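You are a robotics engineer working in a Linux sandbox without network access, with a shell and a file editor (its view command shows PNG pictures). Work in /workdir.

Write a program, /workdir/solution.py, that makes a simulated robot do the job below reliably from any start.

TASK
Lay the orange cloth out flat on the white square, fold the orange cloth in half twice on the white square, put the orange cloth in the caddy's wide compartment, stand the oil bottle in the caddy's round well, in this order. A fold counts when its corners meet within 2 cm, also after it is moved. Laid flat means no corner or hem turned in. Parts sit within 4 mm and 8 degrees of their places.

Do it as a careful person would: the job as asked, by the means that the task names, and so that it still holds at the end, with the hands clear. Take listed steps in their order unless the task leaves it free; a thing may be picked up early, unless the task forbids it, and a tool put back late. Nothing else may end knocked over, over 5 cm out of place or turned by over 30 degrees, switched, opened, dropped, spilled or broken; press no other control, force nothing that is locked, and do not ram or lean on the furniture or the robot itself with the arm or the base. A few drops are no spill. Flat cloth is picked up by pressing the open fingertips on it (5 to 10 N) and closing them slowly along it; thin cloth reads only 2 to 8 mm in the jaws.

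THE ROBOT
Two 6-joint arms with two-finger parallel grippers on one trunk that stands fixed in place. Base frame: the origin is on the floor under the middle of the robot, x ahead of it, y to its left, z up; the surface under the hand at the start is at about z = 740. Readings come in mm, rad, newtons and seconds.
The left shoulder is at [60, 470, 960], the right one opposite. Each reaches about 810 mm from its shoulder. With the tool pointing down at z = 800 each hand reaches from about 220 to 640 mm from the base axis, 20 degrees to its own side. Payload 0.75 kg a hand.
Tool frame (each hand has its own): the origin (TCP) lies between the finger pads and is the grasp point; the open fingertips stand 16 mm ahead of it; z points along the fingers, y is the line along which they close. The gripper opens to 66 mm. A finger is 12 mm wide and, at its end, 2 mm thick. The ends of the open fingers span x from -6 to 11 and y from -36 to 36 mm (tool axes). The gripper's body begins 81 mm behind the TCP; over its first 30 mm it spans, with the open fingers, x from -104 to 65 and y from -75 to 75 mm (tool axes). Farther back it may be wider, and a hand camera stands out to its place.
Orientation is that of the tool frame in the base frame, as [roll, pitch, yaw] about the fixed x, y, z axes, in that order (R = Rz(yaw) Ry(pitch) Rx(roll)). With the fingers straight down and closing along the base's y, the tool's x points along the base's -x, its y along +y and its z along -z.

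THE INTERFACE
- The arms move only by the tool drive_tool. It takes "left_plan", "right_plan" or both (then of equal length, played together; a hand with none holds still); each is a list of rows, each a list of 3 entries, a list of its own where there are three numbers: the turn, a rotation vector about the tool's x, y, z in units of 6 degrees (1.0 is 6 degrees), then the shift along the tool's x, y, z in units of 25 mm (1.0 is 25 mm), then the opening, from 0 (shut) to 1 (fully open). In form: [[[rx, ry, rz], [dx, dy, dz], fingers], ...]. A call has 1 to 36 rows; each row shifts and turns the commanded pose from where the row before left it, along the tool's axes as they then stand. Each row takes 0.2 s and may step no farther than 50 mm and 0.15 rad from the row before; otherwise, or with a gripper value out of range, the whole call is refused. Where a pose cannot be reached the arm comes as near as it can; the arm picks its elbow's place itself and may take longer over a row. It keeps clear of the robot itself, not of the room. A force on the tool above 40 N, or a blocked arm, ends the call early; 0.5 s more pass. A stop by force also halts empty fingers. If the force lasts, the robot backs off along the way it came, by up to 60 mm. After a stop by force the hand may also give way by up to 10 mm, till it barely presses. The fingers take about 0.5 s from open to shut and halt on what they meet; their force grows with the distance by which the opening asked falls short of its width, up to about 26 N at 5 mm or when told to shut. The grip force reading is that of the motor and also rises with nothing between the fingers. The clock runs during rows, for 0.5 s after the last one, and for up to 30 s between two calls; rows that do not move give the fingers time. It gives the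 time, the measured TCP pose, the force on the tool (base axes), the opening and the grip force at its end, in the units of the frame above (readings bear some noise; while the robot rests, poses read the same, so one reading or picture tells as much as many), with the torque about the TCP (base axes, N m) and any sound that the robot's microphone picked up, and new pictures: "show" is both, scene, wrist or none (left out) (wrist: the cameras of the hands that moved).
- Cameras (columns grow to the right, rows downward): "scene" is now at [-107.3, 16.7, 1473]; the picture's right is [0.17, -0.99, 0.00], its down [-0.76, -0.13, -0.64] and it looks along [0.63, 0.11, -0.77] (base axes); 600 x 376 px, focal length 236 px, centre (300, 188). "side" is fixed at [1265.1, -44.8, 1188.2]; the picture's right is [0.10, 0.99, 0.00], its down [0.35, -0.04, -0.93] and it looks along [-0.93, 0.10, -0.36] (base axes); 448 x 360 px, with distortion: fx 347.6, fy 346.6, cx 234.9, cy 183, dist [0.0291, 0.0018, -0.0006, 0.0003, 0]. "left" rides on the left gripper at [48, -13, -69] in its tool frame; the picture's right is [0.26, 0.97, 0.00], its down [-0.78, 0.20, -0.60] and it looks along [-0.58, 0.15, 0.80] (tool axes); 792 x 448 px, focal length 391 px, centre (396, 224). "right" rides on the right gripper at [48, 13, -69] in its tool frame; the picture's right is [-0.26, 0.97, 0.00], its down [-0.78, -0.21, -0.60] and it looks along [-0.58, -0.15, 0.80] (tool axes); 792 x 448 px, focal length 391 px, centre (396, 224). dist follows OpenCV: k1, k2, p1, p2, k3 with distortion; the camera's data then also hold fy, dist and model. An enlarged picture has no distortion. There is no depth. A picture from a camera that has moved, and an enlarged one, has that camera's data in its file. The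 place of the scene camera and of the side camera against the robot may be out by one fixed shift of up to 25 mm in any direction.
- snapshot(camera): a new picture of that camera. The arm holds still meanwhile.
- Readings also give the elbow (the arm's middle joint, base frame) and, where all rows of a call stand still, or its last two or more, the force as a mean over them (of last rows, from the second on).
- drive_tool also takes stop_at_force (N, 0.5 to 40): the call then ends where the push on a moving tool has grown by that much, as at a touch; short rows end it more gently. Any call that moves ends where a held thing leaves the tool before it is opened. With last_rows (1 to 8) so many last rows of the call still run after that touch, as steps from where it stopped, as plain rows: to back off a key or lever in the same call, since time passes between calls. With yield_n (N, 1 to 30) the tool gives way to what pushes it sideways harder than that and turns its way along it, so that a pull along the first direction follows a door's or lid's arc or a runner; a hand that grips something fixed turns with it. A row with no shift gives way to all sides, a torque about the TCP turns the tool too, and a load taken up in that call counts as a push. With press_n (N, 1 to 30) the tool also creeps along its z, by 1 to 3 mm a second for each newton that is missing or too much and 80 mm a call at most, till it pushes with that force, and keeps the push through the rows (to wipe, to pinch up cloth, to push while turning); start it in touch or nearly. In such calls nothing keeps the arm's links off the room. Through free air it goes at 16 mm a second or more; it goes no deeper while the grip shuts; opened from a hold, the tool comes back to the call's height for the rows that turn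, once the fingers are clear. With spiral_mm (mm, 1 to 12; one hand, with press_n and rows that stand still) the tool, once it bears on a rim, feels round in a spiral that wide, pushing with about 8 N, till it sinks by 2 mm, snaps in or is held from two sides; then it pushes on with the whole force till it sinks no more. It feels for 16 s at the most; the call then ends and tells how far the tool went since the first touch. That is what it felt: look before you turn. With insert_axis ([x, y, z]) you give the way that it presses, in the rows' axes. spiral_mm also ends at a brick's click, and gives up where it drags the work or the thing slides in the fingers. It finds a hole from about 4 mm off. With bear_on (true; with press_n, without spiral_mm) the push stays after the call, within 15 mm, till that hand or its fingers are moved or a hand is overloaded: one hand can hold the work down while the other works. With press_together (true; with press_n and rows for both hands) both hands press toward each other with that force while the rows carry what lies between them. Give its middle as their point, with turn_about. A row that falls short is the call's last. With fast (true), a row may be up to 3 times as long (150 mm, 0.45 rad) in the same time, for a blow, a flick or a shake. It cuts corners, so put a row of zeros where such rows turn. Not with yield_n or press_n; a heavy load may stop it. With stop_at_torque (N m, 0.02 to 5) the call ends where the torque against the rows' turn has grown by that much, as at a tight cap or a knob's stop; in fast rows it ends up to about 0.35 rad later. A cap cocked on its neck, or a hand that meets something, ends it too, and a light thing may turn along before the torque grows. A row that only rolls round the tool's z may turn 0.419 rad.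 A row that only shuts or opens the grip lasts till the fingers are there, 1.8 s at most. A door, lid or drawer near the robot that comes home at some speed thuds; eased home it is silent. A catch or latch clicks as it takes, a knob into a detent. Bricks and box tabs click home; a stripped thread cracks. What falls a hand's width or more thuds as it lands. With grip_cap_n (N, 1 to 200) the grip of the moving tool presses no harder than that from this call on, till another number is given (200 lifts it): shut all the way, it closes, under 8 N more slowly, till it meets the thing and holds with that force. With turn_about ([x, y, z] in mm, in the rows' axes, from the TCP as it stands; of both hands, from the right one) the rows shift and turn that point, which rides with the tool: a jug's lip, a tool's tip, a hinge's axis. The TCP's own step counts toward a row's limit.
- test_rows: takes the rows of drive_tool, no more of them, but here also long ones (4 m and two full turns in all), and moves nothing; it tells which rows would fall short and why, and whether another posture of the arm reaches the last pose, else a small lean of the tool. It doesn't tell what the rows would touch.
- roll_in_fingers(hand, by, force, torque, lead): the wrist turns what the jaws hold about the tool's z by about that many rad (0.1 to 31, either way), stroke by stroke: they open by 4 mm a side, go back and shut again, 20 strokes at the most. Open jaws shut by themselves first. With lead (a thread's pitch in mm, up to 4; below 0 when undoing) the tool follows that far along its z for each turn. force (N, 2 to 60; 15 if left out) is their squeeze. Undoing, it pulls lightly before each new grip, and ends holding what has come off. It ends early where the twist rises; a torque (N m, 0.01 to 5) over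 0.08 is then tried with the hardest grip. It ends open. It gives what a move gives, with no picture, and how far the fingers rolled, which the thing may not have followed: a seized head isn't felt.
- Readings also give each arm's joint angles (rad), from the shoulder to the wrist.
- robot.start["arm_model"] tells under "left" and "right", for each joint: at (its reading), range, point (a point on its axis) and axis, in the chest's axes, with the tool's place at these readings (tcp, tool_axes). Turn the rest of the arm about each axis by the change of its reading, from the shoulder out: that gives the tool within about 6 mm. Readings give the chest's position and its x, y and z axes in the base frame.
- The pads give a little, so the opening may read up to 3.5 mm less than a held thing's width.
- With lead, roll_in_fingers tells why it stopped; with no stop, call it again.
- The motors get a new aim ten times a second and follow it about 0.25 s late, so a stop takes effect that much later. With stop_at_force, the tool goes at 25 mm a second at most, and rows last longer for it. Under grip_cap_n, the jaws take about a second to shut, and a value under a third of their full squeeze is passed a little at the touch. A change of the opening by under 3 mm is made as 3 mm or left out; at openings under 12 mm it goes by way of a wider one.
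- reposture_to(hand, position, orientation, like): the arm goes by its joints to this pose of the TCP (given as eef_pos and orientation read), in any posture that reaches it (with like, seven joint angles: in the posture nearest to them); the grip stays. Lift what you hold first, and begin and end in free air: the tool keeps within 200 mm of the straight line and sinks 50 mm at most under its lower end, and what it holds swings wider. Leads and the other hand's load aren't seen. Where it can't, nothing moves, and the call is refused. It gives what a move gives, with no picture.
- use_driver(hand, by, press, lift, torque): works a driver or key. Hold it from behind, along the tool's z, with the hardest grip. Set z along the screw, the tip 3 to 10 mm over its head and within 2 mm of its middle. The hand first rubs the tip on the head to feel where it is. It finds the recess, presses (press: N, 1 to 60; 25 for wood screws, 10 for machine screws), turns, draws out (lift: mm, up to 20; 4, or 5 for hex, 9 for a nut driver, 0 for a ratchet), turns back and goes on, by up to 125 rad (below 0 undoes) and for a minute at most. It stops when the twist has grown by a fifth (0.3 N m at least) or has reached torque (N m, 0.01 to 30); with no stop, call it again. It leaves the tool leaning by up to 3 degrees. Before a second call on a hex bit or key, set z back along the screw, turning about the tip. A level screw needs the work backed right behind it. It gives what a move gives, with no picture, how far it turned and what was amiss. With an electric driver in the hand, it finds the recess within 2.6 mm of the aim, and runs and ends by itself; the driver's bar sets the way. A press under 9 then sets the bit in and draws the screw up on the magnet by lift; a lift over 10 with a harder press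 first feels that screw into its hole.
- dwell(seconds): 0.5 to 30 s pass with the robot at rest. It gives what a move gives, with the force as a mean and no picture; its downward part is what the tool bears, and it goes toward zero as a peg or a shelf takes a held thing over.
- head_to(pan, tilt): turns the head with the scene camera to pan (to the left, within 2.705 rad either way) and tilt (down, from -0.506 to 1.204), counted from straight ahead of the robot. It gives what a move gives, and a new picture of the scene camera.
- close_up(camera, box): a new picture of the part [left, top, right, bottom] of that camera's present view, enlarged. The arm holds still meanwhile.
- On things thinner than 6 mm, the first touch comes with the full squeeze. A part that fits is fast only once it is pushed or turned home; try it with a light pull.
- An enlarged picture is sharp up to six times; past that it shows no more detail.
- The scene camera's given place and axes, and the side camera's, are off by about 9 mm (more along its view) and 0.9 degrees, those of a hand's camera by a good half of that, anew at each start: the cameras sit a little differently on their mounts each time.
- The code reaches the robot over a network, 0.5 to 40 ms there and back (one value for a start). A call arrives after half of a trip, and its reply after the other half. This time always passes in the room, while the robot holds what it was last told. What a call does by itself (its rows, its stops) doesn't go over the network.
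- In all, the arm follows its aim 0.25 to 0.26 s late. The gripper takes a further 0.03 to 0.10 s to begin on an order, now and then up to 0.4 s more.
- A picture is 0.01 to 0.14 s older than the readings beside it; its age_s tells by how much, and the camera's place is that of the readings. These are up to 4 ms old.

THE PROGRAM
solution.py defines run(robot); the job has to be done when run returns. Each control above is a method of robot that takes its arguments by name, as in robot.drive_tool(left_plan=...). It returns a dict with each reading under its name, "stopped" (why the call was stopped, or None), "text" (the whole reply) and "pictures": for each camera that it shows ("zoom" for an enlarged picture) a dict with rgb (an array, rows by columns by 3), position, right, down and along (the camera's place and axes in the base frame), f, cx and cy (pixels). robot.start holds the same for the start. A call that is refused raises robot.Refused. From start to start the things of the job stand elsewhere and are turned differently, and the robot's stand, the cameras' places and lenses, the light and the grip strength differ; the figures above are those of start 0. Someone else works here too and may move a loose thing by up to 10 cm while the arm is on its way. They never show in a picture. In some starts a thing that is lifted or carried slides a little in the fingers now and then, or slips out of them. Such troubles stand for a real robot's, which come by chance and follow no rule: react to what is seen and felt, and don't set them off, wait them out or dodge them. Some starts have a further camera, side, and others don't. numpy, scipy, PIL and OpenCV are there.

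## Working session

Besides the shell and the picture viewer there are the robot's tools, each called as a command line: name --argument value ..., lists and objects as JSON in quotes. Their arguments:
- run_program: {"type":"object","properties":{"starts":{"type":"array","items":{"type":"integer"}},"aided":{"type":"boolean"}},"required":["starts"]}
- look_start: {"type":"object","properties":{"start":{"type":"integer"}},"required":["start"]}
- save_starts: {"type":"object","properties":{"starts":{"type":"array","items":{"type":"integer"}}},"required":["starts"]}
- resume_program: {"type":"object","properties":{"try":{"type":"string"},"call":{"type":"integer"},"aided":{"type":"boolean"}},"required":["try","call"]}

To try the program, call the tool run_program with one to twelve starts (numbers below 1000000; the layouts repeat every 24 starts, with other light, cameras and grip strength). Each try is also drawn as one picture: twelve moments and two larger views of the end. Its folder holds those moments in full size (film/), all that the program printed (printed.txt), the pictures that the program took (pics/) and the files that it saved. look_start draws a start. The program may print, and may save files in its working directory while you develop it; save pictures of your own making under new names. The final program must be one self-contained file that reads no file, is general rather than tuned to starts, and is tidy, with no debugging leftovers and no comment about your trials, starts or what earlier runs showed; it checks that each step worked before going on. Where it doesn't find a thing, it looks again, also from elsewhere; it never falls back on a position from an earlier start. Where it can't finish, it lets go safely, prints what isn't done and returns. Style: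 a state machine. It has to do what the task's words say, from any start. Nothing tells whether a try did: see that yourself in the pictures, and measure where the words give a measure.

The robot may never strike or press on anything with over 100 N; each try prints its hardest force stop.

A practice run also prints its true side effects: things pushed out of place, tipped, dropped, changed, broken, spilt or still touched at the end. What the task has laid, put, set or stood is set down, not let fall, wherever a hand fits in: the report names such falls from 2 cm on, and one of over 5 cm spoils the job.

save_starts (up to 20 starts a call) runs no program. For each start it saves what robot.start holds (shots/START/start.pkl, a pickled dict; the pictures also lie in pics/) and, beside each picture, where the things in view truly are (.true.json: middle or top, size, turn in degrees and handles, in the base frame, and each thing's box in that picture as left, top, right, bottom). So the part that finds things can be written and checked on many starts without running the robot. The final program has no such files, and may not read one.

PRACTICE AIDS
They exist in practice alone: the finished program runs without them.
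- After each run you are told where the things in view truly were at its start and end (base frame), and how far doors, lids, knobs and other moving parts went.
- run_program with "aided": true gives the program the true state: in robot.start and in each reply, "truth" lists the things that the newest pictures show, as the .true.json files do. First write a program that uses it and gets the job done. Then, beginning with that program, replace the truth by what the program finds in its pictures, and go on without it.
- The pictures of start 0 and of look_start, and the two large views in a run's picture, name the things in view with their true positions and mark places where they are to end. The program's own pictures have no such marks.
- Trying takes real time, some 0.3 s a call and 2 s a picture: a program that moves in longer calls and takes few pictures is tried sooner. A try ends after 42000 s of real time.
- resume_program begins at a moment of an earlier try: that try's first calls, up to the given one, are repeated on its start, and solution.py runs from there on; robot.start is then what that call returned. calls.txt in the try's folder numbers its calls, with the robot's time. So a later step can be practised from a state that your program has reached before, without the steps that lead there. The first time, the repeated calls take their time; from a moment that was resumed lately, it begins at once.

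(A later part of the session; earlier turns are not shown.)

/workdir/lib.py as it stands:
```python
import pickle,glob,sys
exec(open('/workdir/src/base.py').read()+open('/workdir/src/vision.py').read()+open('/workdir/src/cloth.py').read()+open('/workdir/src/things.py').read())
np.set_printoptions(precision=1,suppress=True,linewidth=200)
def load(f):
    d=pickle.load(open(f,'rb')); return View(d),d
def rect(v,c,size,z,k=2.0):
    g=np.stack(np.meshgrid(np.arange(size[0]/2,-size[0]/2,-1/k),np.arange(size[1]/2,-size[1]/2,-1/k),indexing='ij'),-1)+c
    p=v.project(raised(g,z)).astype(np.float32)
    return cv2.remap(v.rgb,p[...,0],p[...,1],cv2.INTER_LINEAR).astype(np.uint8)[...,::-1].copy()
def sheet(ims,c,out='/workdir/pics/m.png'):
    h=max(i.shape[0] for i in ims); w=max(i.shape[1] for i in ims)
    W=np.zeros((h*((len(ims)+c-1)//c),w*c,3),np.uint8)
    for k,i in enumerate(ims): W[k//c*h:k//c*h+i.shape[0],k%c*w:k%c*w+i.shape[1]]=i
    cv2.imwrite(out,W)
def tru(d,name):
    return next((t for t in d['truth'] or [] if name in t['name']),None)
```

View /workdir/pics/m.png

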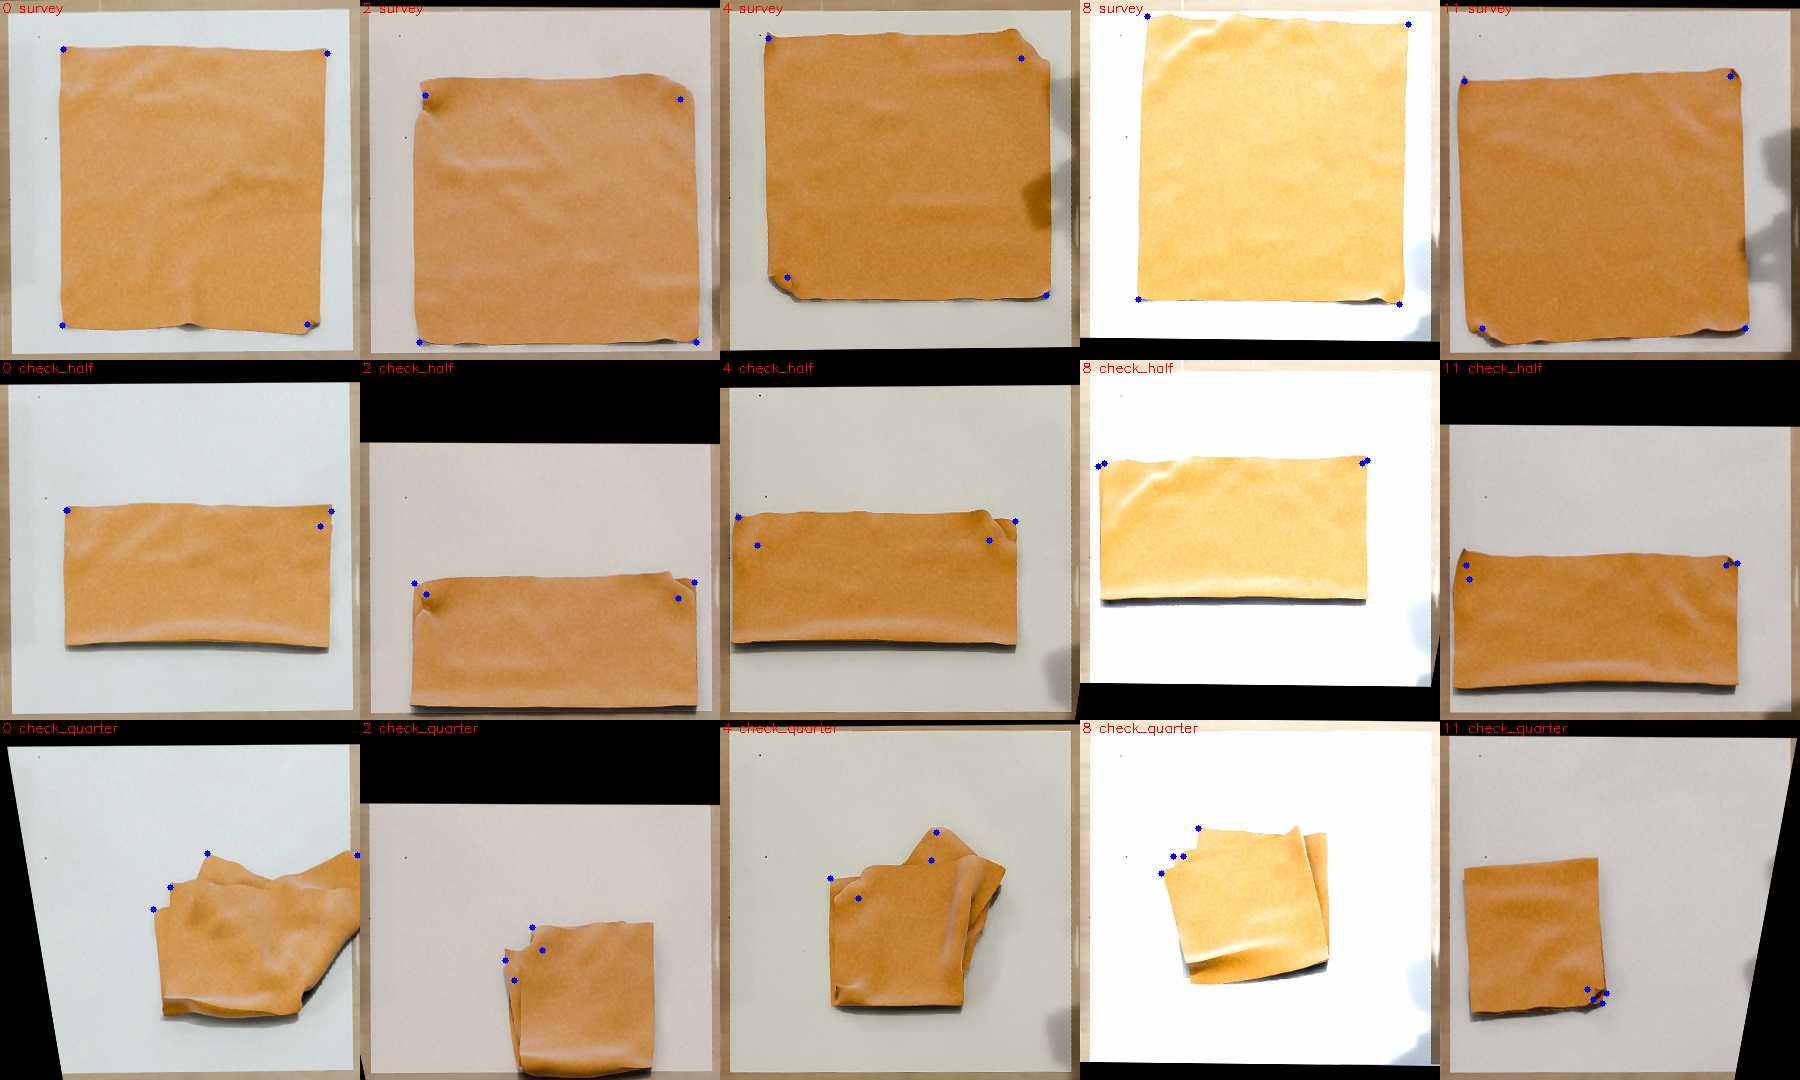

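```bash
cd /workdir && for s in 0 2 4 8 11 13 18; do echo "=== $s"; awk '/^## fold_twice/{p=1} /^## check_quarter/{if(p){exit}} p' runs/018_start$s/log.txt | cut -c1-210; done
```

```text
=== 0
## fold_twice 127.0 call 81
  PINCH [('l', [483.0, 44.0], 'yaw -0.00 tilt 0.14 askew 0.00 op 44', 117), ('r', [349.0, 45.0], 'yaw 0.20 tilt 0.70 askew 0.20 op 44', 166)]
  pinch<logged_pinch       t=130.0 | l [487.4  43.1 751.5] lag[-1.4 -1.3 -2.2] Fz3 w42.9 | r [353.2  47.2 759.1] lag[-2.2  0.8  0.8] Fz5 w43.9
  hover<shut_on            t=130.7 | l [489.4  41.2 749.7] lag[ 0.7 -3.2  1. ] Fz3 w42.9 | r [353.3  47.6 754.2] lag[-2.1  1.2  0.9] Fz4 w43.9
  hover<shut_on            t=131.4 | l [488.9  46.  746.6] lag[ 0.7 -0.9 -2.1] Fz-5 w42.9 | r [354.5  48.2 754.3] lag[-2.7  2.7  1. ] Fz-1 w43.9
  hover<shut_on            t=132.3 | l [490.8  44.8 750.8] lag[ 2.8 -0.9  2.1] Fz1 w42.9 | r [356.4  44.1 751.6] lag[-1.6  0.1 -1.7] Fz-5 w43.9
  press_on<shut_on         t=133.3 | l [489.1  45.4 744. ] lag[ 5.  -2.1  6.8] Fz-2 w42.9 | r [356.5  45.5 748.7] lag[0.9 2.3 6.9] Fz9 w43.9
  press_on<shut_on         t=134.2 | l [488.5  45.8 744.6] lag[ 3.3 -0.6  5.1] Fz2 w42.9 | r [356.3  45.6 748.6] lag[-0.1  1.1  4.5] Fz5 w43.9
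  shut_on<pinch            t=146.9 | l [486.8  43.5 744. ] lag[ 1.5 -2.9  4.9] Fz4 w2.3 | r [356.2  47.4 748.5] lag[-0.2  2.8  4.7] Fz6 w3.6
  pinch<logged_pinch       t=148.2 | l [488.   45.1 757.6] lag[-0.7  0.7 -0.1] Fz2 w54.0
  hover<shut_on            t=149.0 | l [487.8  45.  747.4] lag[-1.   0.7 -1.3] Fz4 w54.0
  hover<shut_on            t=149.7 | l [489.2  43.5 747.7] lag[-0.3 -0.3 -1. ] Fz2 w54.0
  hover<shut_on            t=150.4 | l [488.5  44.3 745.4] lag[-0.6 -0.2 -3.3] Fz-4 w54.0
  press_on<shut_on         t=151.3 | l [489.2  44.1 743.7] lag[ 2.3 -2.7  6.5] Fz-1 w54.0
  shut_on<pinch            t=154.4 | l [489.4  45.6 743.9] lag[ 2.5 -1.2  7.1] Fz0 w1.7
  lay<fold_twice           t=155.4 | l [490.3  45.7 783.1] lag[ 0.9  0.2 -1.9] Fz-6 w1.7 | r [356.1  47.5 785.4] lag[-0.3  0.1  0.4] Fz-7 w3.6
  lay<fold_twice           t=159.5 | l [561.   85.4 904.8] lag[ 1.  -2.2 -0.2] Fz1 w1.7 | r [559.1 -48.8 908.5] lag[-0.9 -1.2  3.5] Fz-0 w3.0
LOOK 16 hang None [[585, 61, 778], [548, 70, 779], [530, 35, 741], [534, -115, 741]] (0.16, 921.0) real 1369
   hand->corners {'left': [132, 127, 172, 257], 'right': [175, 178, 190, 180]}
  put_down<lay             t=161.9 | l [351.3  85.9 745.4] lag[ 1.3 -1.7 -1.8] Fz-5 w1.7 | r [350.6 -47.  751.6] lag[ 0.6  0.6 -0.2] Fz-7 w3.0
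=== 2
## fold_twice 196.1 call 127
  PINCH [('l', [495.0, 46.0], 'yaw -0.35 tilt 0.14 askew 0.34 op 44', 119), ('r', [366.0, 46.0], 'yaw 0.35 tilt 0.70 askew 0.34 op 44', 160)]
  pinch<logged_pinch       t=198.8 | l [496.5  46.5 752.8] lag[-3.4  2.2 -0.9] Fz3 w44.2 | r [372.1  47.6 758.1] lag[-0.8 -0.4 -0.2] Fz3 w43.8
  hover<shut_on            t=199.5 | l [497.1  46.1 747.8] lag[-2.8  1.8 -0.9] Fz4 w44.2 | r [372.5  48.5 753. ] lag[-0.4  0.5 -0.3] Fz4 w43.8
  hover<shut_on            t=200.2 | l [503.   43.2 750.1] lag[0.9 0.4 1.3] Fz2 w44.2 | r [372.4  48.9 753.1] lag[-0.8  1.3 -0.2] Fz2 w43.8
  hover<shut_on            t=201.1 | l [499.5  46.9 747.3] lag[-0.2  3.1 -1.5] Fz-5 w44.2 | r [374.2  46.9 751.9] lag[ 0.6  0.1 -1.4] Fz-1 w43.8
  press_on<shut_on         t=202.0 | l [499.9  44.7 744.1] lag[2.2 0.7 6.8] Fz-2 w44.2 | r [374.6  47.5 747.3] lag[3.7 2.5 5.5] Fz8 w43.8
  press_on<shut_on         t=202.8 | l [501.   43.8 743.6] lag[2.1 1.  4. ] Fz4 w44.2 | r [374.6  47.8 747.4] lag[3.4 2.2 4.6] Fz5 w43.8
  shut_on<pinch            t=211.0 | l [498.5  39.6 743.1] lag[-0.4 -3.1  4. ] Fz5 w2.2 | r [376.8  47.5 747.4] lag[5.6 1.9 5. ] Fz6 w4.2
  pinch<logged_pinch       t=212.4 | l [498.1  48.9 752.3] lag[-1.9  4.6 -5.5] Fz-0 w53.8
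  hover<shut_on            t=213.1 | l [499.   48.4 747.8] lag[-1.   4.1 -1. ] Fz2 w53.8
  hover<shut_on            t=213.8 | l [499.6  44.3 749.1] lag[-1.1  3.2  0.3] Fz3 w53.8
  press_on<shut_on         t=214.7 | l [500.1  43.6 743.5] lag[1.7 0.4 6.3] Fz-2 w53.8
  shut_on<pinch            t=222.6 | l [499.   43.1 745.1] lag[ 0.6 -0.2  8.2] Fz1 w3.5
  lay<fold_twice           t=223.6 | l [497.7  44.6 783.7] lag[-1.3  1.5 -1.3] Fz-6 w3.5 | r [376.9  46.9 783.1] lag[ 0.2 -0.7 -1.9] Fz-6 w3.8
  lay<fold_twice           t=228.2 | l [589.5  82.3 900.6] lag[-1.6  0.1 -4.4] Fz1 w3.2 | r [590.8 -42.  908. ] lag[-0.3  0.2  3. ] Fz-1 w3.8
LOOK 22 hang None [[596, 46, 744], [602, 43, 779], [576, 73, 789], [588, 82, 771]] (0.09, 918.0) real 1663
   hand->corners {'left': [160, 128, 113, 130], 'right': [187, 156, 168, 186]}
  put_down<lay             t=230.6 | l [378.9  82.9 748.4] lag[-2.2  0.6  1.2] Fz-5 w3.2 | r [385.4 -39.  755.5] lag[4.3 3.2 3.7] Fz-4 w4.2
=== 4
## fold_twice 203.8 call 126
  PINCH [('l', [472.0, 38.0], 'yaw 0.00 tilt 0.11 askew 0.00 op 44', 109), ('r', [347.0, 38.0], 'yaw 0.20 tilt 0.70 askew 0.20 op 44', 148)]
  pinch<logged_pinch       t=206.8 | l [472.   38.8 750.7] lag[-4.2  0.9 -2.8] Fz3 w44.2 | r [350.9  40.2 760.1] lag[-2.6  1.2  1.8] Fz5 w44.0
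  hover<shut_on            t=207.7 | l [473.3  37.5 748. ] lag[-3.  -0.4 -0.5] Fz3 w44.2 | r [350.7  40.9 755.1] lag[-2.8  1.9  1.8] Fz4 w44.0
  hover<shut_on            t=208.4 | l [476.4  36.5 748.4] lag[-2.2 -1.7 -0.1] Fz3 w44.2 | r [353.6  39.8 754.7] lag[-2.1  2.3  1.4] Fz0 w44.0
  hover<shut_on            t=209.2 | l [476.1  39.5 745. ] lag[-2.4  0.2 -3.5] Fz-4 w44.2 | r [354.7  38.9 754.2] lag[-0.9  2.   0.9] Fz-3 w44.0
  press_on<shut_on         t=210.1 | l [477.9  38.7 742.7] lag[ 1.4 -1.6  5.7] Fz-2 w44.2 | r [354.5  37.5 746.6] lag[1.4 3.2 4.8] Fz7 w44.0
  shut_on<pinch            t=217.5 | l [478.3  38.  744.6] lag[ 1.9 -2.3  8. ] Fz1 w3.2 | r [355.3  36.9 746.4] lag[2.2 2.6 5.1] Fz8 w4.4
  lay<fold_twice           t=218.9 | l [477.9  38.3 783.9] lag[-0.4  0.4 -1.1] Fz-6 w1.8 | r [354.4  37.5 783.9] lag[-0.9  0.6 -1.1] Fz-7 w4.2
  lay<fold_twice           t=223.1 | l [557.8  80.6 904.1] lag[-2.2 -1.9 -0.9] Fz0 w1.8 | r [560.4 -42.7 908. ] lag[ 0.4 -0.2  3. ] Fz2 w4.0
LOOK 23 hang None [[548, 83, 768], [541, -6, 749], [566, 12, 741], [557, 58, 790]] (0.11, 917.0) real 1595
   hand->corners {'left': [136, 179, 178, 117], 'right': [188, 164, 176, 154]}
  put_down<lay             t=225.6 | l [348.5  81.4 748.7] lag[-1.5 -1.2  1.7] Fz-4 w1.8 | r [352.8 -39.5 751.9] lag[2.8 3.1 0.1] Fz-5 w4.6
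=== 8
## fold_twice 128.6 call 86
  PINCH [('l', [481.0, 39.0], 'yaw -0.09 tilt 0.14 askew 0.10 op 44', 125), ('r', [346.0, 38.0], 'yaw 0.21 tilt 0.70 askew 0.20 op 44', 185)]
  pinch<logged_pinch       t=131.7 | l [482.7  37.8 753.3] lag[-3.7 -0.5 -0.5] Fz3 w42.9 | r [351.   38.9 757.7] lag[-1.6 -0.4 -0.6] Fz5 w42.9
  hover<shut_on            t=132.5 | l [483.8  37.8 748.5] lag[-2.7 -0.5 -0.2] Fz3 w42.9 | r [351.2  39.8 753. ] lag[-1.4  0.6 -0.3] Fz5 w42.9
  hover<shut_on            t=133.2 | l [488.3  38.6 749.4] lag[-0.3 -0.2  0.6] Fz3 w42.9 | r [351.9  40.3 753.1] lag[-1.8  1.5 -0.2] Fz3 w42.9
  hover<shut_on            t=134.0 | l [488.3  38.9 749.2] lag[1.2 0.3 0.5] Fz-4 w42.9 | r [352.2  40.1 753.1] lag[-2.   2.1 -0.2] Fz0 w42.9
  press_on<shut_on         t=134.9 | l [485.4  39.2 741. ] lag[ 2.  -1.1  3.8] Fz-2 w42.9 | r [353.1  39.9 748.2] lag[0.2 5.3 6.4] Fz8 w42.9
  shut_on<pinch            t=142.9 | l [485.   38.5 742.6] lag[ 1.6 -1.8  5.8] Fz0 w2.3 | r [354.   39.9 748.4] lag[1.  5.3 7. ] Fz8 w5.0
  pinch<logged_pinch       t=144.2 | l [485.   38.9 756.4] lag[-1.4  0.6 -1.4] Fz2 w54.1
  hover<shut_on            t=145.0 | l [485.8  38.4 748.9] lag[-0.7  0.1  0.1] Fz3 w54.1
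  press_on<shut_on         t=145.9 | l [485.9  38.2 741.2] lag[ 1.7 -2.4  4. ] Fz0 w54.1
  shut_on<pinch            t=153.5 | l [486.3  39.  743.2] lag[ 2.1 -1.6  6.4] Fz-0 w5.9
  lay<fold_twice           t=154.6 | l [488.1  38.4 784.4] lag[ 1.7 -0.6 -0.6] Fz-6 w5.9 | r [352.9  40.  783. ] lag[-0.9  0.2 -2. ] Fz-6 w4.6
  lay<fold_twice           t=158.8 | l [558.9  84.3 905.7] lag[-1.1 -3.   0.7] Fz-3 w4.6 | r [559.  -47.9 908.3] lag[-1.  -0.6  3.3] Fz-0 w4.6
LOOK 17 hang None [[583, 111, 818], [545, 86, 782], [555, 80, 759], [574, 100, 800]] (0.08, 925.0) real 1316
   hand->corners {'left': [95, 124, 147, 108], 'right': [183, 183, 195, 183]}
  put_down<lay             t=161.2 | l [353.8  85.5 751.3] lag[ 3.8 -1.7  4. ] Fz-1 w4.6 | r [351.5 -46.7 752.6] lag[1.5 0.6 0.8] Fz-5 w5.0
=== 11
## fold_twice 233.5 call 152
  PINCH [('r', [473.0, -64.0], 'yaw 0.00 tilt 0.00 askew 0.00 op 44', 125), ('l', [349.0, -64.0], 'yaw -0.20 tilt 0.70 askew 0.20 op 44', 179)]
  pinch<logged_pinch       t=236.5 | r [475.6 -63.5 752.8] lag[-0.1  0.2  0.3] Fz3 w42.2 | l [355.8 -67.9 759.6] lag[-0.1 -2.4  1.3] Fz4 w42.8
  hover<shut_on            t=237.2 | r [476.2 -62.9 747.3] lag[ 0.5  0.8 -0.2] Fz3 w42.2 | l [356.1 -67.8 755.3] lag[ 0.2 -2.2  2. ] Fz4 w42.8
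  hover<shut_on            t=237.9 | r [476.5 -64.2 746. ] lag[ 1.1  0.  -1.5] Fz-3 w42.2 | l [356.1 -65.3 752.9] lag[ 0.4 -1.5 -0.4] Fz-6 w42.8
  hover<shut_on            t=238.7 | r [476.6 -64.4 746.1] lag[ 1.9 -0.6 -1.4] Fz-4 w42.2 | l [356.1 -65.  752.6] lag[ 0.5 -1.  -0.7] Fz-6 w42.8
  press_on<shut_on         t=239.7 | r [476.8 -64.1 742.9] lag[5.  1.3 6.9] Fz-1 w42.2 | l [355.6 -66.  748.5] lag[ 1.7 -4.3  6.7] Fz7 w42.8
  press_on<shut_on         t=240.4 | r [476.8 -64.2 743.3] lag[3.8 0.1 4.9] Fz3 w42.2 | l [355.5 -66.  748.6] lag[ 0.8 -3.   4.6] Fz7 w42.8
  shut_on<pinch            t=248.5 | r [476.8 -62.8 742.9] lag[3.8 1.5 4.9] Fz6 w3.8 | l [356.6 -65.5 748.3] lag[ 1.9 -2.5  4.8] Fz4 w4.4
  lay<fold_twice           t=249.5 | l [358.5 -66.7 785. ] lag[ 1.9 -1.2 -0. ] Fz-6 w4.3 | r [477.4 -62.6 781.3] lag[ 0.6  0.2 -3.7] Fz-6 w3.7
  lay<fold_twice           t=253.6 | l [300.5  59.4 906.5] lag[-0.4 -0.1  1.5] Fz1 w4.2 | r [303.2 -61.5 904.7] lag[ 2.3  1.2 -0.3] Fz0 w3.7
LOOK 31 hang None [[333, -58, 772], [314, -47, 775], [307, -64, 760], [288, -62, 772]] (0.08, 918.0) real 1738
   hand->corners {'left': [183, 171, 193, 183], 'right': [136, 131, 145, 133]}
  put_down<lay             t=256.0 | l [511.1  58.  754.6] lag[ 0.2 -1.5  2.8] Fz4 w4.2 | r [513.7 -61.2 750.6] lag[2.8 1.5 4.6] Fz6 w3.8
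=== 13
## fold_twice 237.4 call 160
  PINCH [('l', [504.0, 27.0], 'yaw -0.39 tilt 0.24 askew 0.34 op 44', 125), ('r', [364.0, 33.0], 'yaw 0.31 tilt 0.70 askew 0.34 op 44', 181)]
  pinch<logged_pinch       t=240.1 | l [506.3  27.6 753.5] lag[-3.9  2.8 -1.2] Fz3 w43.9 | r [370.4  34.9 759.4] lag[-0.1 -0.3  1.1] Fz4 w42.6
  hover<shut_on            t=240.8 | l [507.4  26.9 748.7] lag[-2.8  2.1 -1. ] Fz4 w43.9 | r [370.7  35.9 755.3] lag[0.1 0.7 2. ] Fz5 w42.6
  hover<shut_on            t=241.8 | l [510.9  23.1 749.8] lag[-1.5  0.1  0.2] Fz2 w43.9 | r [370.9  36.2 755.4] lag[0.5 1.6 2.1] Fz1 w42.6
  hover<shut_on            t=242.7 | l [509.7  24.8 747.4] lag[-2.   0.5 -2.2] Fz-7 w43.9 | r [370.   33.9 753.2] lag[-0.1  0.1 -0.1] Fz-4 w42.6
  press_on<shut_on         t=243.6 | l [510.6  25.1 745.6] lag[ 0.7 -1.4  7.4] Fz-2 w43.9 | r [371.1  33.8 746.5] lag[2.1 1.6 4.7] Fz8 w42.6
  press_on<shut_on         t=244.4 | l [510.4  25.5 744. ] lag[-0.9  0.5  3. ] Fz3 w43.9 | r [371.2  33.9 746.5] lag[2.2 1.6 4.6] Fz6 w42.6
  shut_on<pinch            t=251.8 | l [510.3  23.6 743.8] lag[-1.1 -1.5  3.2] Fz5 w3.0 | r [373.8  32.3 746.9] lag[ 4.8 -0.   5.4] Fz5 w4.0
  pinch<logged_pinch       t=253.4 | l [508.2  27.3 752.7] lag[-1.9  2.6 -5.9] Fz-0 w54.1
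  hover<shut_on            t=254.1 | l [509.1  26.3 750. ] lag[-1.   1.6  0.4] Fz4 w54.1
  hover<shut_on            t=254.8 | l [510.2  25.8 750.6] lag[-0.8  2.4  1. ] Fz3 w54.1
  hover<shut_on            t=255.5 | l [511.3  24.5 750.6] lag[0.4 1.9 1. ] Fz3 w54.1
  press_on<shut_on         t=256.4 | l [510.4  24.9 743.2] lag[ 2.6 -0.1  5. ] Fz-3 w54.1
  shut_on<pinch            t=259.2 | l [506.9  22.6 743.7] lag[-0.8 -2.4  5.9] Fz-1 w2.6
  lay<fold_twice           t=260.1 | l [505.8  23.7 783.2] lag[-1.1  1.1 -1.8] Fz-6 w2.6 | r [372.9  31.1 784.4] lag[-0.7 -1.2 -0.6] Fz-7 w3.6
  lay<fold_twice           t=264.7 | l [592.6  87.2 906.1] lag[-1.1 -0.7  1.1] Fz-1 w2.6 | r [593.1 -50.3 907.9] lag[-0.6 -2.5  2.9] Fz0 w3.6
LOOK 31 hang None [[597, 78, 759], [607, 115, 808], [627, 111, 815], [567, 61, 797]] (0.09, 922.0) real 1791
   hand->corners {'left': [148, 102, 99, 116], 'right': [195, 191, 187, 158]}
  put_down<lay             t=267.3 | l [383.9  87.8 750.1] lag[ 0.3 -0.1  1.9] Fz-5 w2.6 | r [384.6 -49.9 752.3] lag[ 1.  -2.1  0.5] Fz-5 w3.6
=== 18
## fold_twice 179.4 call 111
  PINCH [('l', [549.0, 47.0], 'yaw -0.35 tilt 0.34 askew 0.34 op 44', 127), ('r', [423.0, 47.0], 'yaw 0.35 tilt 0.70 askew 0.34 op 44', 176)]
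  pinch<logged_pinch       t=182.4 | l [555.2  40.2 755.3] lag[-2.1 -3.8 -0.2] Fz3 w44.4 | r [429.3  51.8 758.2] lag[-0.6  2.  -0.1] Fz6 w43.7
  hover<shut_on            t=183.2 | l [555.2  41.1 749.6] lag[-2.2 -3.  -0.9] Fz4 w44.4 | r [429.5  51.2 753.5] lag[-0.4  1.4  0.2] Fz5 w43.7
  hover<shut_on            t=184.0 | l [559.4  45.8 749.8] lag[ 0.3 -0.6 -0.7] Fz-0 w44.4 | r [429.3  51.2 753.1] lag[-0.9  2.5 -0.2] Fz-1 w43.7
  hover<shut_on            t=185.0 | l [558.5  46.1 745.2] lag[ 1.1  1.2 -5.3] Fz0 w44.4 | r [429.6  47.9 749.6] lag[-1.   0.3 -3.7] Fz-8 w43.7
  press_on<shut_on         t=185.9 | l [558.8  44.9 745. ] lag[ 4.8 -0.4  6. ] Fz-0 w44.4 | r [430.6  49.4 747.5] lag[1.6 2.9 5.7] Fz7 w43.7
  shut_on<pinch            t=194.3 | l [554.9  43.  745.9] lag[ 0.9 -2.3  7.3] Fz1 w3.1 | r [432.9  48.9 748. ] lag[3.8 2.4 6.6] Fz7 w2.9
  lay<fold_twice           t=195.2 | l [553.8  43.6 780.7] lag[-1.1  0.6 -4.3] Fz-5 w3.1 | r [432.8  48.5 782.6] lag[-0.1 -0.5 -2.4] Fz-6 w2.9
  lay<fold_twice           t=200.2 | l [641.8  80.9 902.7] lag[-0.5 -1.2 -2.3] Fz0 w3.1 | r [642.7 -42.5 906.1] lag[ 0.4 -0.4  1.1] Fz2 w2.6
LOOK 22 hang None [[616, 83, 768], [626, 90, 788], [661, 56, 741], [681, 65, 776]] (0.1, 916.0) real 1422
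   hand->corners {'left': [138, 117, 164, 132], 'right': [191, 180, 194, 174]}
  put_down<lay             t=203.0 | l [432.2  79.6 748. ] lag[-0.1 -2.5 -1. ] Fz-3 w3.1 | r [437.6 -40.3 755.4] lag[5.3 1.8 3.6] Fz-2 w2.9
```

```bash
cd /workdir && for s in 0 8 4 11 ; do echo "=== $s"; awk '/^## take_apex/{p=1} /^## fold_twice/{if(p){exit}} p' runs/018_start$s/log.txt | grep -v 'press_on\|hover\|pinch<\|  lay<\|drag<' | cut -c1-170; done
```

```text
=== 0
## take_apex 73.0 call 50
LOOK 9 take_apex area 0.54 [[419, 22, 741], [575, 191, 748], [404, -18, 745], [600, -182, 746]] (0.49, 774.0) real 618
  PINCH [('l', [424.0, -14.0], 'yaw -1.49 tilt 0.27 askew 0.00 op 30', 2)]
  shut_on<pinch            t=84.2 | l [436.4 -23.7 744.1] lag[-2.3 -4.5  3.8] Fz6 w1.7
## lay_open 84.2 call 57
LOOK 10 hang None [[664, -95, 769], [683, 194, 778], [666, 169, 1071], [667, -85, 1062]] (0.17, 1072.0) real 763
   hand->corners {'left': [391, 286, 11, 249], 'right': [293, 397, 252, 3]}
  put_down<lay             t=93.0 | l [302.6 169.5 748.9] lag[2.7 0.6 0.8] Fz-2 w1.7 | r [298.3 -75.5 750.3] lag[-1.6  2.7  2. ] Fz-4 w1.7
## survey 96.2 call 62
LOOK 11 survey area 1.01 [[591, -104, 746], [595, 189, 749], [288, 191, 745], [290, -82, 749]] (0.98, 750.0) real 838
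   sheet sides [310.8 298.  314.2 284.6] fill 0.998 gaps [8.4 0.5 5.7 2.9] wav [0.9 4.3 1.  5.6] yaw -0.02 mid [ -9.  -12.2]
## fold_once 100.2 call 65
  PINCH [('l', [450.0, 186.0], 'yaw -1.56 tilt 0.00 askew 0.00 op 38', 140), ('r', [443.0, -83.0], 'yaw 1.54 tilt 0.00 askew 0.00 op 38', 130)]
  shut_on<pinch            t=115.1 | l [448.1 180.5 741.3] lag[ 2.3 -2.8  5.7] Fz13 w4.2 | r [442.5 -80.5 741.5] lag[1.2 2.2 5.9] Fz9 w3.2
LOOK 12 hang None [[576, -105, 770], [583, 182, 778], [546, 178, 773], [559, -99, 785]] (0.09, 927.0) real 999
   hand->corners {'left': [313, 137, 143, 301], 'right': [144, 306, 306, 129]}
  put_down<lay             t=120.6 | l [345.9 176.7 747.9] lag[ 0.9  0.1 -0.2] Fz-6 w2.9 | r [344.3 -87.  747.5] lag[-0.7 -0.4 -0.6] Fz-7 w2.9
## check_half 123.8 call 76
LOOK 13 check_half area 0.50 [[482, -108, 750], [483, 185, 750], [483, 186, 741], [465, -96, 741]] (0.51, 753.0) real 1057
   sheet sides [150.1 296.1 155.4 294.2] fill 1.003 gaps [0.  0.  6.4 0.1] wav [1.5 4.  1.3 1.6] yaw -0.01 mid [-36.8 -18.6]
   SPREAD check_half [9, 22, 281, 282, 293, 294]
LOOK 14 halfcorner None [[482, -108, 750], [483, 185, 750], [483, 186, 741], [465, -96, 741]] (0.51, 753.0) real 1057
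LOOK 15 halfcorner None [[482, -108, 750], [483, 185, 750], [483, 186, 741], [465, -96, 741]] (0.51, 753.0) real 1058
=== 8
## take_apex 74.8 call 51
LOOK 9 take_apex area 0.62 [[449, 69, 743], [574, 198, 741], [376, -42, 745], [609, -166, 757]] (0.57, 777.0) real 600
  PINCH [('l', [390.0, -41.0], 'yaw -1.38 tilt 0.22 askew 0.00 op 30', 1)]
  shut_on<pinch            t=83.1 | l [402.7 -45.9 742.1] lag[-1.9 -4.   4.6] Fz4 w1.7
## lay_open 83.1 call 57
LOOK 10 hang None [[648, -128, 784], [672, 147, 769], [655, 133, 1073], [657, -130, 1063]] (0.12, 1075.0) real 721
   hand->corners {'left': [379, 295, 12, 257], 'right': [278, 400, 258, 6]}
  put_down<lay             t=92.1 | l [288.9 128.2 750. ] lag[1.9 0.6 2.4] Fz-1 w1.7 | r [ 288.6 -125.1  749.9] lag[1.6 2.5 1.5] Fz4 w1.7
## survey 94.3 call 62
LOOK 11 survey area 1.00 [[571, -160, 744], [590, 128, 741], [280, 143, 751], [267, -138, 745]] (0.97, 751.0) real 787
   sheet sides [304.4 297.2 314.1 289.4] fill 0.993 gaps [ 2.1  0.5 10.4  8. ] wav [0.9 3.3 3.  0.8] yaw -0.05 mid [ 27.8 -14.1]
## tug 98.2 call 65
## survey 103.5 call 69
LOOK 12 survey area 1.02 [[573, -155, 744], [582, 135, 741], [267, 145, 745], [262, -145, 743]] (0.98, 749.0) real 820
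   sheet sides [308.9 293.8 318.8 295.3] fill 0.995 gaps [1.6 0.  9.8 3.6] wav [0.8 5.8 1.6 0.9] yaw -0.02 mid [ 22.6 -13.2]
## fold_once 105.6 call 72
  PINCH [('l', [429.0, 131.0], 'yaw -1.59 tilt 0.00 askew 0.00 op 38', 142), ('r', [421.0, -141.0], 'yaw 1.55 tilt 0.00 askew 0.00 op 38', 139)]
  shut_on<pinch            t=117.3 | l [426.6 128.3 739. ] lag[ 0.1 -2.4  3.4] Fz9 w3.0 | r [ 420.9 -138.   741.5] lag[2.1 2.9 5.9] Fz14 w3.6
LOOK 13 hang None [[579, -107, 762], [575, 181, 770], [557, 186, 769], [575, -103, 764]] (0.07, 924.0) real 955
   hand->corners {'left': [315, 138, 140, 311], 'right': [146, 310, 315, 143]}
  put_down<lay             t=123.0 | l [345.1 170.5 747.7] lag[ 0.1  0.3 -0.1] Fz-6 w3.0 | r [344.8 -97.7 747.3] lag[-0.2  0.4 -0.6] Fz-6 w2.6
## check_half 125.4 call 81
LOOK 14 check_half area 0.51 [[488, -109, 749], [485, 183, 742], [482, 189, 741], [485, -104, 741]] (0.52, 751.0) real 1005
   sheet sides [155.7 297.1 151.  296.4] fill 1.006 gaps [0.1 0.  7.8 0. ] wav [0.9 4.  0.4 1.4] yaw 0.01 mid [13.2 30.2]
   SPREAD check_half [6, 9, 287, 292, 293, 298]
LOOK 15 halfcorner None [[488, -109, 749], [485, 183, 742], [482, 189, 741], [485, -104, 741]] (0.52, 751.0) real 1006
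LOOK 16 halfcorner None [[488, -109, 749], [485, 183, 742], [482, 189, 741], [485, -104, 741]] (0.52, 751.0) real 1007
=== 4
## take_apex 74.5 call 50
LOOK 9 take_apex area 0.61 [[368, 13, 741], [586, 166, 741], [426, -1, 741], [603, -148, 742]] (0.55, 770.0) real 611
  PINCH [('l', [384.0, 13.0], 'yaw -1.56 tilt 0.12 askew 0.00 op 30', 0)]
  shut_on<pinch            t=85.3 | l [393.5   5.1 741.4] lag[-3.3 -5.3  4.7] Fz7 w0.0
  shut_on<pinch            t=89.7 | l [407.1   5.4 741.6] lag[-2.7 -5.1  4.9] Fz6 w1.8
## lay_open 89.7 call 59
LOOK 10 hang None [[679, 146, 1051], [658, 164, 830], [677, -129, 800], [671, -123, 1065]] (0.12, 1074.0) real 772
   hand->corners {'left': [20, 236, 374, 259], 'right': [280, 378, 263, 11]}
  put_down<lay             t=98.6 | l [297.9 136.6 749. ] lag[ 0.7 -1.   2.1] Fz-2 w1.8 | r [ 299.  -135.   748.9] lag[1.8 2.7 1.6] Fz-2 w1.8
## survey 101.2 call 64
LOOK 11 survey area 1.00 [[271, 162, 741], [512, 143, 741], [565, -141, 741], [292, -127, 755]] (0.97, 755.0) real 841
   sheet sides [292.3 312.9 292.9 314.9] fill 0.980 gaps [19.   0.  28.6  8.5] wav [0.6 3.6 3.7 2.3] yaw 0.02 mid [-34.9   3.3]
## take_hem 105.7 call 67
  PINCH [('l', [523.0, 157.0], 'yaw -0.46 tilt 0.04 askew 0.00 op 30', 30), ('r', [557.0, -132.0], 'yaw 0.81 tilt 0.12 askew 0.00 op 30', 1)]
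  shut_on<pinch            t=111.2 | l [522.8 147.3 741.8] lag[6.4 3.3 5.9] Fz7 w3.2 | r [ 552.9 -121.9  742.2] lag[ 6.1 -2.3  5.6] Fz0 w0.0
  shut_on<pinch            t=115.6 | r [ 541.  -109.4  741.8] lag[3.7 1.3 5.2] Fz0 w1.6
## lay_open 115.6 call 73
LOOK 12 hang None [[682, 153, 812], [679, 133, 1059], [675, -144, 1050], [655, -127, 818]] (0.11, 1084.0) real 978
   hand->corners {'left': [258, 17, 277, 361], 'right': [381, 265, 20, 248]}
  put_down<lay             t=123.1 | l [296.3 133.5 749.3] lag[-0.9 -2.8  2.5] Fz4 w2.8 | r [ 296.9 -131.8  751.5] lag[-0.3  4.5  4.3] Fz4 w1.6
## survey 125.9 call 78
LOOK 13 survey area 0.84 [[514, 157, 746], [301, 134, 743], [308, -161, 743], [499, -129, 741]] (0.82, 760.0) real 1037
   sheet sides [246.4 316.4 234.5 314.1] fill 0.998 gaps [ 1.3 20.   5.4  0.7] wav [0.4 2.7 1.6 3.6] yaw 0.02 mid [-47.9 -10.8]
## take_hem 127.7 call 81
  PINCH [('l', [508.0, 147.0], 'yaw -0.75 tilt 0.08 askew 0.00 op 30', 0), ('r', [505.0, -132.0], 'yaw 0.67 tilt 0.08 askew 0.00 op 30', 17)]
  shut_on<pinch            t=133.4 | l [502.3 135.4 742.1] lag[4.5 0.4 5.7] Fz-2 w1.6 | r [ 503.  -123.   741.4] lag[ 6.6 -3.1  5.1] Fz8 w3.6
## lay_open 133.4 call 84
LOOK 14 hang None [[670, 133, 1075], [645, 128, 807], [648, -169, 800], [667, -131, 1060]] (0.09, 1088.0) real 1099
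   hand->corners {'left': [11, 259, 402, 264], 'right': [264, 365, 268, 4]}
  put_down<lay             t=141.5 | l [294.9 133.2 748.4] lag[-2.3 -4.   1.3] Fz3 w1.6 | r [ 293.9 -131.1  747.6] lag[-3.3  6.1  0.6] Fz3 w3.4
## survey 144.2 call 89
LOOK 15 survey area 0.87 [[291, 129, 769], [517, 121, 741], [524, -176, 741], [290, -129, 742]] (0.85, 769.0) real 1148
   sheet sides [252.7 318.4 249.1 307.9] fill 0.995 gaps [11.5  5.6 18.5  2.7] wav [0.5 1.4 1.1 3.9] yaw -0.03 mid [-44.4 -25.7]
## take_hem 146.0 call 92
  PINCH [('l', [528.0, 107.0], 'yaw -1.22 tilt 0.15 askew 0.00 op 30', 23), ('r', [517.0, -166.0], 'yaw 0.77 tilt 0.13 askew 0.00 op 30', 1)]
  shut_on<pinch            t=151.9 | l [515.7  96.9 742.5] lag[ 2.  -1.5  5.6] Fz-1 w2.4 | r [ 512.3 -152.2  742.1] lag[5.1 1.2 5.3] Fz-3 w2.4
## lay_open 151.9 call 95
LOOK 16 hang None [[678, 165, 786], [669, 147, 1050], [666, -131, 1056], [658, -107, 806]] (0.08, 1075.0) real 1200
   hand->corners {'left': [281, 23, 259, 349], 'right': [402, 274, 7, 257]}
  put_down<lay             t=159.7 | l [296.4 130.6 750.5] lag[-0.8 -2.   2.6] Fz3 w2.4 | r [ 296.9 -127.9  749.5] lag[-0.3  4.6  2.1] Fz3 w2.2
## survey 167.1 call 100
LOOK 17 survey area 1.00 [[543, 185, 752], [284, 145, 752], [280, -137, 753], [538, -95, 741]] (0.98, 755.0) real 1261
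   sheet sides [295.1 318.6 291.5 308.8] fill 0.981 gaps [ 9.8 24.6  6.5 21.6] wav [0.9 2.7 2.4 1.2] yaw 0.07 mid [-38.7  13.8]
## tug 169.2 call 103
## survey 175.4 call 107
LOOK 18 survey area 1.02 [[607, 156, 750], [342, 135, 748], [322, -153, 751], [585, -125, 741]] (0.99, 751.0) real 1290
   sheet sides [295.3 317.2 293.  314.4] fill 0.988 gaps [ 9.4 23.3  3.6 19. ] wav [0.8 2.7 0.8 1.5] yaw 0.01 mid [14.2 -8.7]
## fold_once 176.9 call 110
  PINCH [('l', [466.0, 147.0], 'yaw -1.55 tilt 0.00 askew 0.00 op 38', 105), ('r', [467.0, -147.0], 'yaw 1.58 tilt 0.00 askew 0.00 op 38', 125)]
  shut_on<pinch            t=191.6 | l [464.9 142.8 740.8] lag[ 1.4 -1.7  5.3] Fz9 w2.2 | r [ 467.3 -143.6  740.9] lag[2.7 2.9 5.3] Fz10 w2.8
LOOK 19 hang None [[578, 189, 774], [559, 171, 802], [554, -114, 783], [569, -89, 797]] (0.09, 922.0) real 1396
   hand->corners {'left': [134, 108, 323, 294], 'right': [324, 297, 127, 113]}
  put_down<lay             t=197.1 | l [345.4 181.7 747.6] lag[0.4 0.5 0.6] Fz-4 w2.2 | r [ 344.2 -106.3  746.4] lag[-0.8  1.  -0.6] Fz-6 w2.8
## check_half 200.3 call 121
LOOK 20 check_half area 0.50 [[475, 190, 750], [444, 168, 741], [471, -118, 741], [450, -89, 742]] (0.5, 753.0) real 1445
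   sheet sides [144.3 316.1 141.3 315.3] fill 0.998 gaps [0.  9.2 4.9 0. ] wav [0.7 2.2 0.4 1.3] yaw -0.01 mid [-41.   28.9]
   SPREAD check_half [35, 39, 257, 280, 287, 308]
LOOK 21 halfcorner None [[475, 190, 750], [444, 168, 741], [471, -118, 741], [450, -89, 742]] (0.5, 753.0) real 1446
LOOK 22 halfcorner None [[475, 190, 750], [444, 168, 741], [471, -118, 741], [450, -89, 742]] (0.5, 753.0) real 1446
=== 11
## take_apex 145.3 call 103
LOOK 21 take_apex area 0.55 [[394, -129, 741], [585, 59, 748], [411, -116, 745], [608, -309, 746]] (0.5, 765.0) real 1099
  PINCH [('l', [408.0, -129.0], 'yaw -1.43 tilt 0.78 askew 0.04 op 30', 0)]
  shut_on<pinch            t=153.8 | l [ 419.4 -136.7  748.8] lag[-2.9 -5.9  6.9] Fz9 w1.8
## lay_open 153.8 call 109
LOOK 22 hang None [[691, 65, 1065], [717, 72, 817], [690, -210, 802], [689, -204, 1063]] (0.13, 1068.0) real 1180
   hand->corners {'left': [10, 249, 374, 261], 'right': [269, 371, 261, 1]}
  put_down<lay             t=162.7 | l [314.8  58.2 750.4] lag[-0.2 -4.7  3.1] Fz-3 w1.7 | r [ 318.1 -208.7  747.5] lag[3.1 1.4 0.2] Fz-2 w2.5
## survey 165.1 call 114
LOOK 23 survey area 0.92 [[303, 71, 741], [573, 54, 749], [562, -243, 741], [322, -193, 753]] (0.89, 768.0) real 1221
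   sheet sides [264.5 318.5 302.9 277.6] fill 0.986 gaps [ 9.7  6.9 14.1 12.6] wav [2.  1.9 1.5 1.7] yaw -0.07 mid [-57.   19.9]
## take_hem 168.8 call 117
  PINCH [('l', [578.0, 60.0], 'yaw -0.80 tilt 0.41 askew 0.00 op 30', 20), ('r', [554.0, -232.0], 'yaw 0.52 tilt 0.03 askew 0.00 op 30', 2)]
  shut_on<pinch            t=174.4 | l [573.9  44.4 744.3] lag[ 3.4 -0.7  5.1] Fz0 w3.4 | r [ 554.9 -221.9  741.6] lag[ 8.1 -3.1  5.7] Fz3 w3.2
## lay_open 174.4 call 120
LOOK 24 hang None [[679, 61, 790], [683, 65, 1062], [688, -211, 1069], [694, -226, 803]] (0.07, 1087.0) real 1267
   hand->corners {'left': [275, 6, 274, 390], 'right': [391, 276, 1, 268]}
  put_down<lay             t=182.3 | l [317.2  62.9 749.2] lag[ 2.2 -1.5  2.2] Fz-2 w3.2 | r [ 319.4 -209.7  746.7] lag[ 4.4  1.9 -0.2] Fz4 w1.3
## survey 193.8 call 125
LOOK 25 survey area 1.01 [[560, 104, 753], [290, 68, 741], [312, -221, 755], [589, -186, 751]] (0.98, 755.0) real 1358
   sheet sides [291.6 318.5 292.1 309.7] fill 0.994 gaps [ 6.6  6.4  7.8 15. ] wav [1.2 1.6 1.8 2. ] yaw 0.12 mid [-66.  36.]
## tug 195.6 call 128
## survey 202.4 call 133
LOOK 26 survey area 1.02 [[609, 83, 752], [335, 63, 741], [335, -229, 754], [615, -213, 751]] (0.99, 754.0) real 1396
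   sheet sides [292.1 316.1 292.9 313.2] fill 0.994 gaps [ 6.9  5.7  4.6 16.5] wav [1.3 1.8 0.5 2.4] yaw 0.04 mid [-30.5  19.6]
## fold_once 204.2 call 136
  PINCH [('l', [463.0, 74.0], 'yaw -1.53 tilt 0.00 askew 0.00 op 38', 110), ('r', [478.0, -218.0], 'yaw 1.60 tilt 0.00 askew 0.00 op 38', 125)]
  shut_on<pinch            t=217.9 | l [462.1  70.4 741.1] lag[ 1.6 -1.5  5.5] Fz2 w2.8 | r [ 478.3 -214.8  741. ] lag[3.6 2.5 5.4] Fz12 w3.6
LOOK 27 hang None [[580, 81, 780], [561, 71, 796], [553, -214, 785], [578, -211, 787]] (0.09, 926.0) real 1498
   hand->corners {'left': [128, 114, 321, 316], 'right': [318, 302, 128, 125]}
  put_down<lay             t=223.8 | l [347.3  80.  745.4] lag[ 2.3 -0.2 -1.6] Fz-6 w2.8 | r [ 347.2 -205.8  746.7] lag[ 2.2  1.6 -0.3] Fz-6 w2.2
## check_half 230.7 call 147
LOOK 28 check_half area 0.50 [[472, 81, 766], [456, 77, 746], [474, -220, 741], [472, -208, 752]] (0.5, 766.0) real 1555
   sheet sides [141.8 315.2 142.3 314. ] fill 1.007 gaps [0.  9.2 5.7 0. ] wav [0.7 2.6 2.6 2.3] yaw 0.01 mid [-87.7  27.7]
   SPREAD check_half [16, 25, 285, 289, 297, 302]
LOOK 29 halfcorner None [[472, 81, 766], [456, 77, 746], [474, -220, 741], [472, -208, 752]] (0.5, 766.0) real 1556
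LOOK 30 halfcorner None [[472, 81, 766], [456, 77, 746], [474, -220, 741], [472, -208, 752]] (0.5, 766.0) real 1556
```

```bash
cd /workdir && python3 - <<'E'
from lib import *
import os
ims=[]
for s in [0,2,4,8,11,13,18,15]:
    for f in sorted(glob.glob(f'runs/018_start{s}/a*halfcorner.jpg'))[:2]:
        i=cv2.imread(f); i=cv2.resize(i,(450,int(450*i.shape[0]/i.shape[1]))); cv2.putText(i,f'{s}',(2,12),0,.45,(255,0,0),1); ims.append(i)
sheet(ims,4)
E
```

```text
(no output)
```

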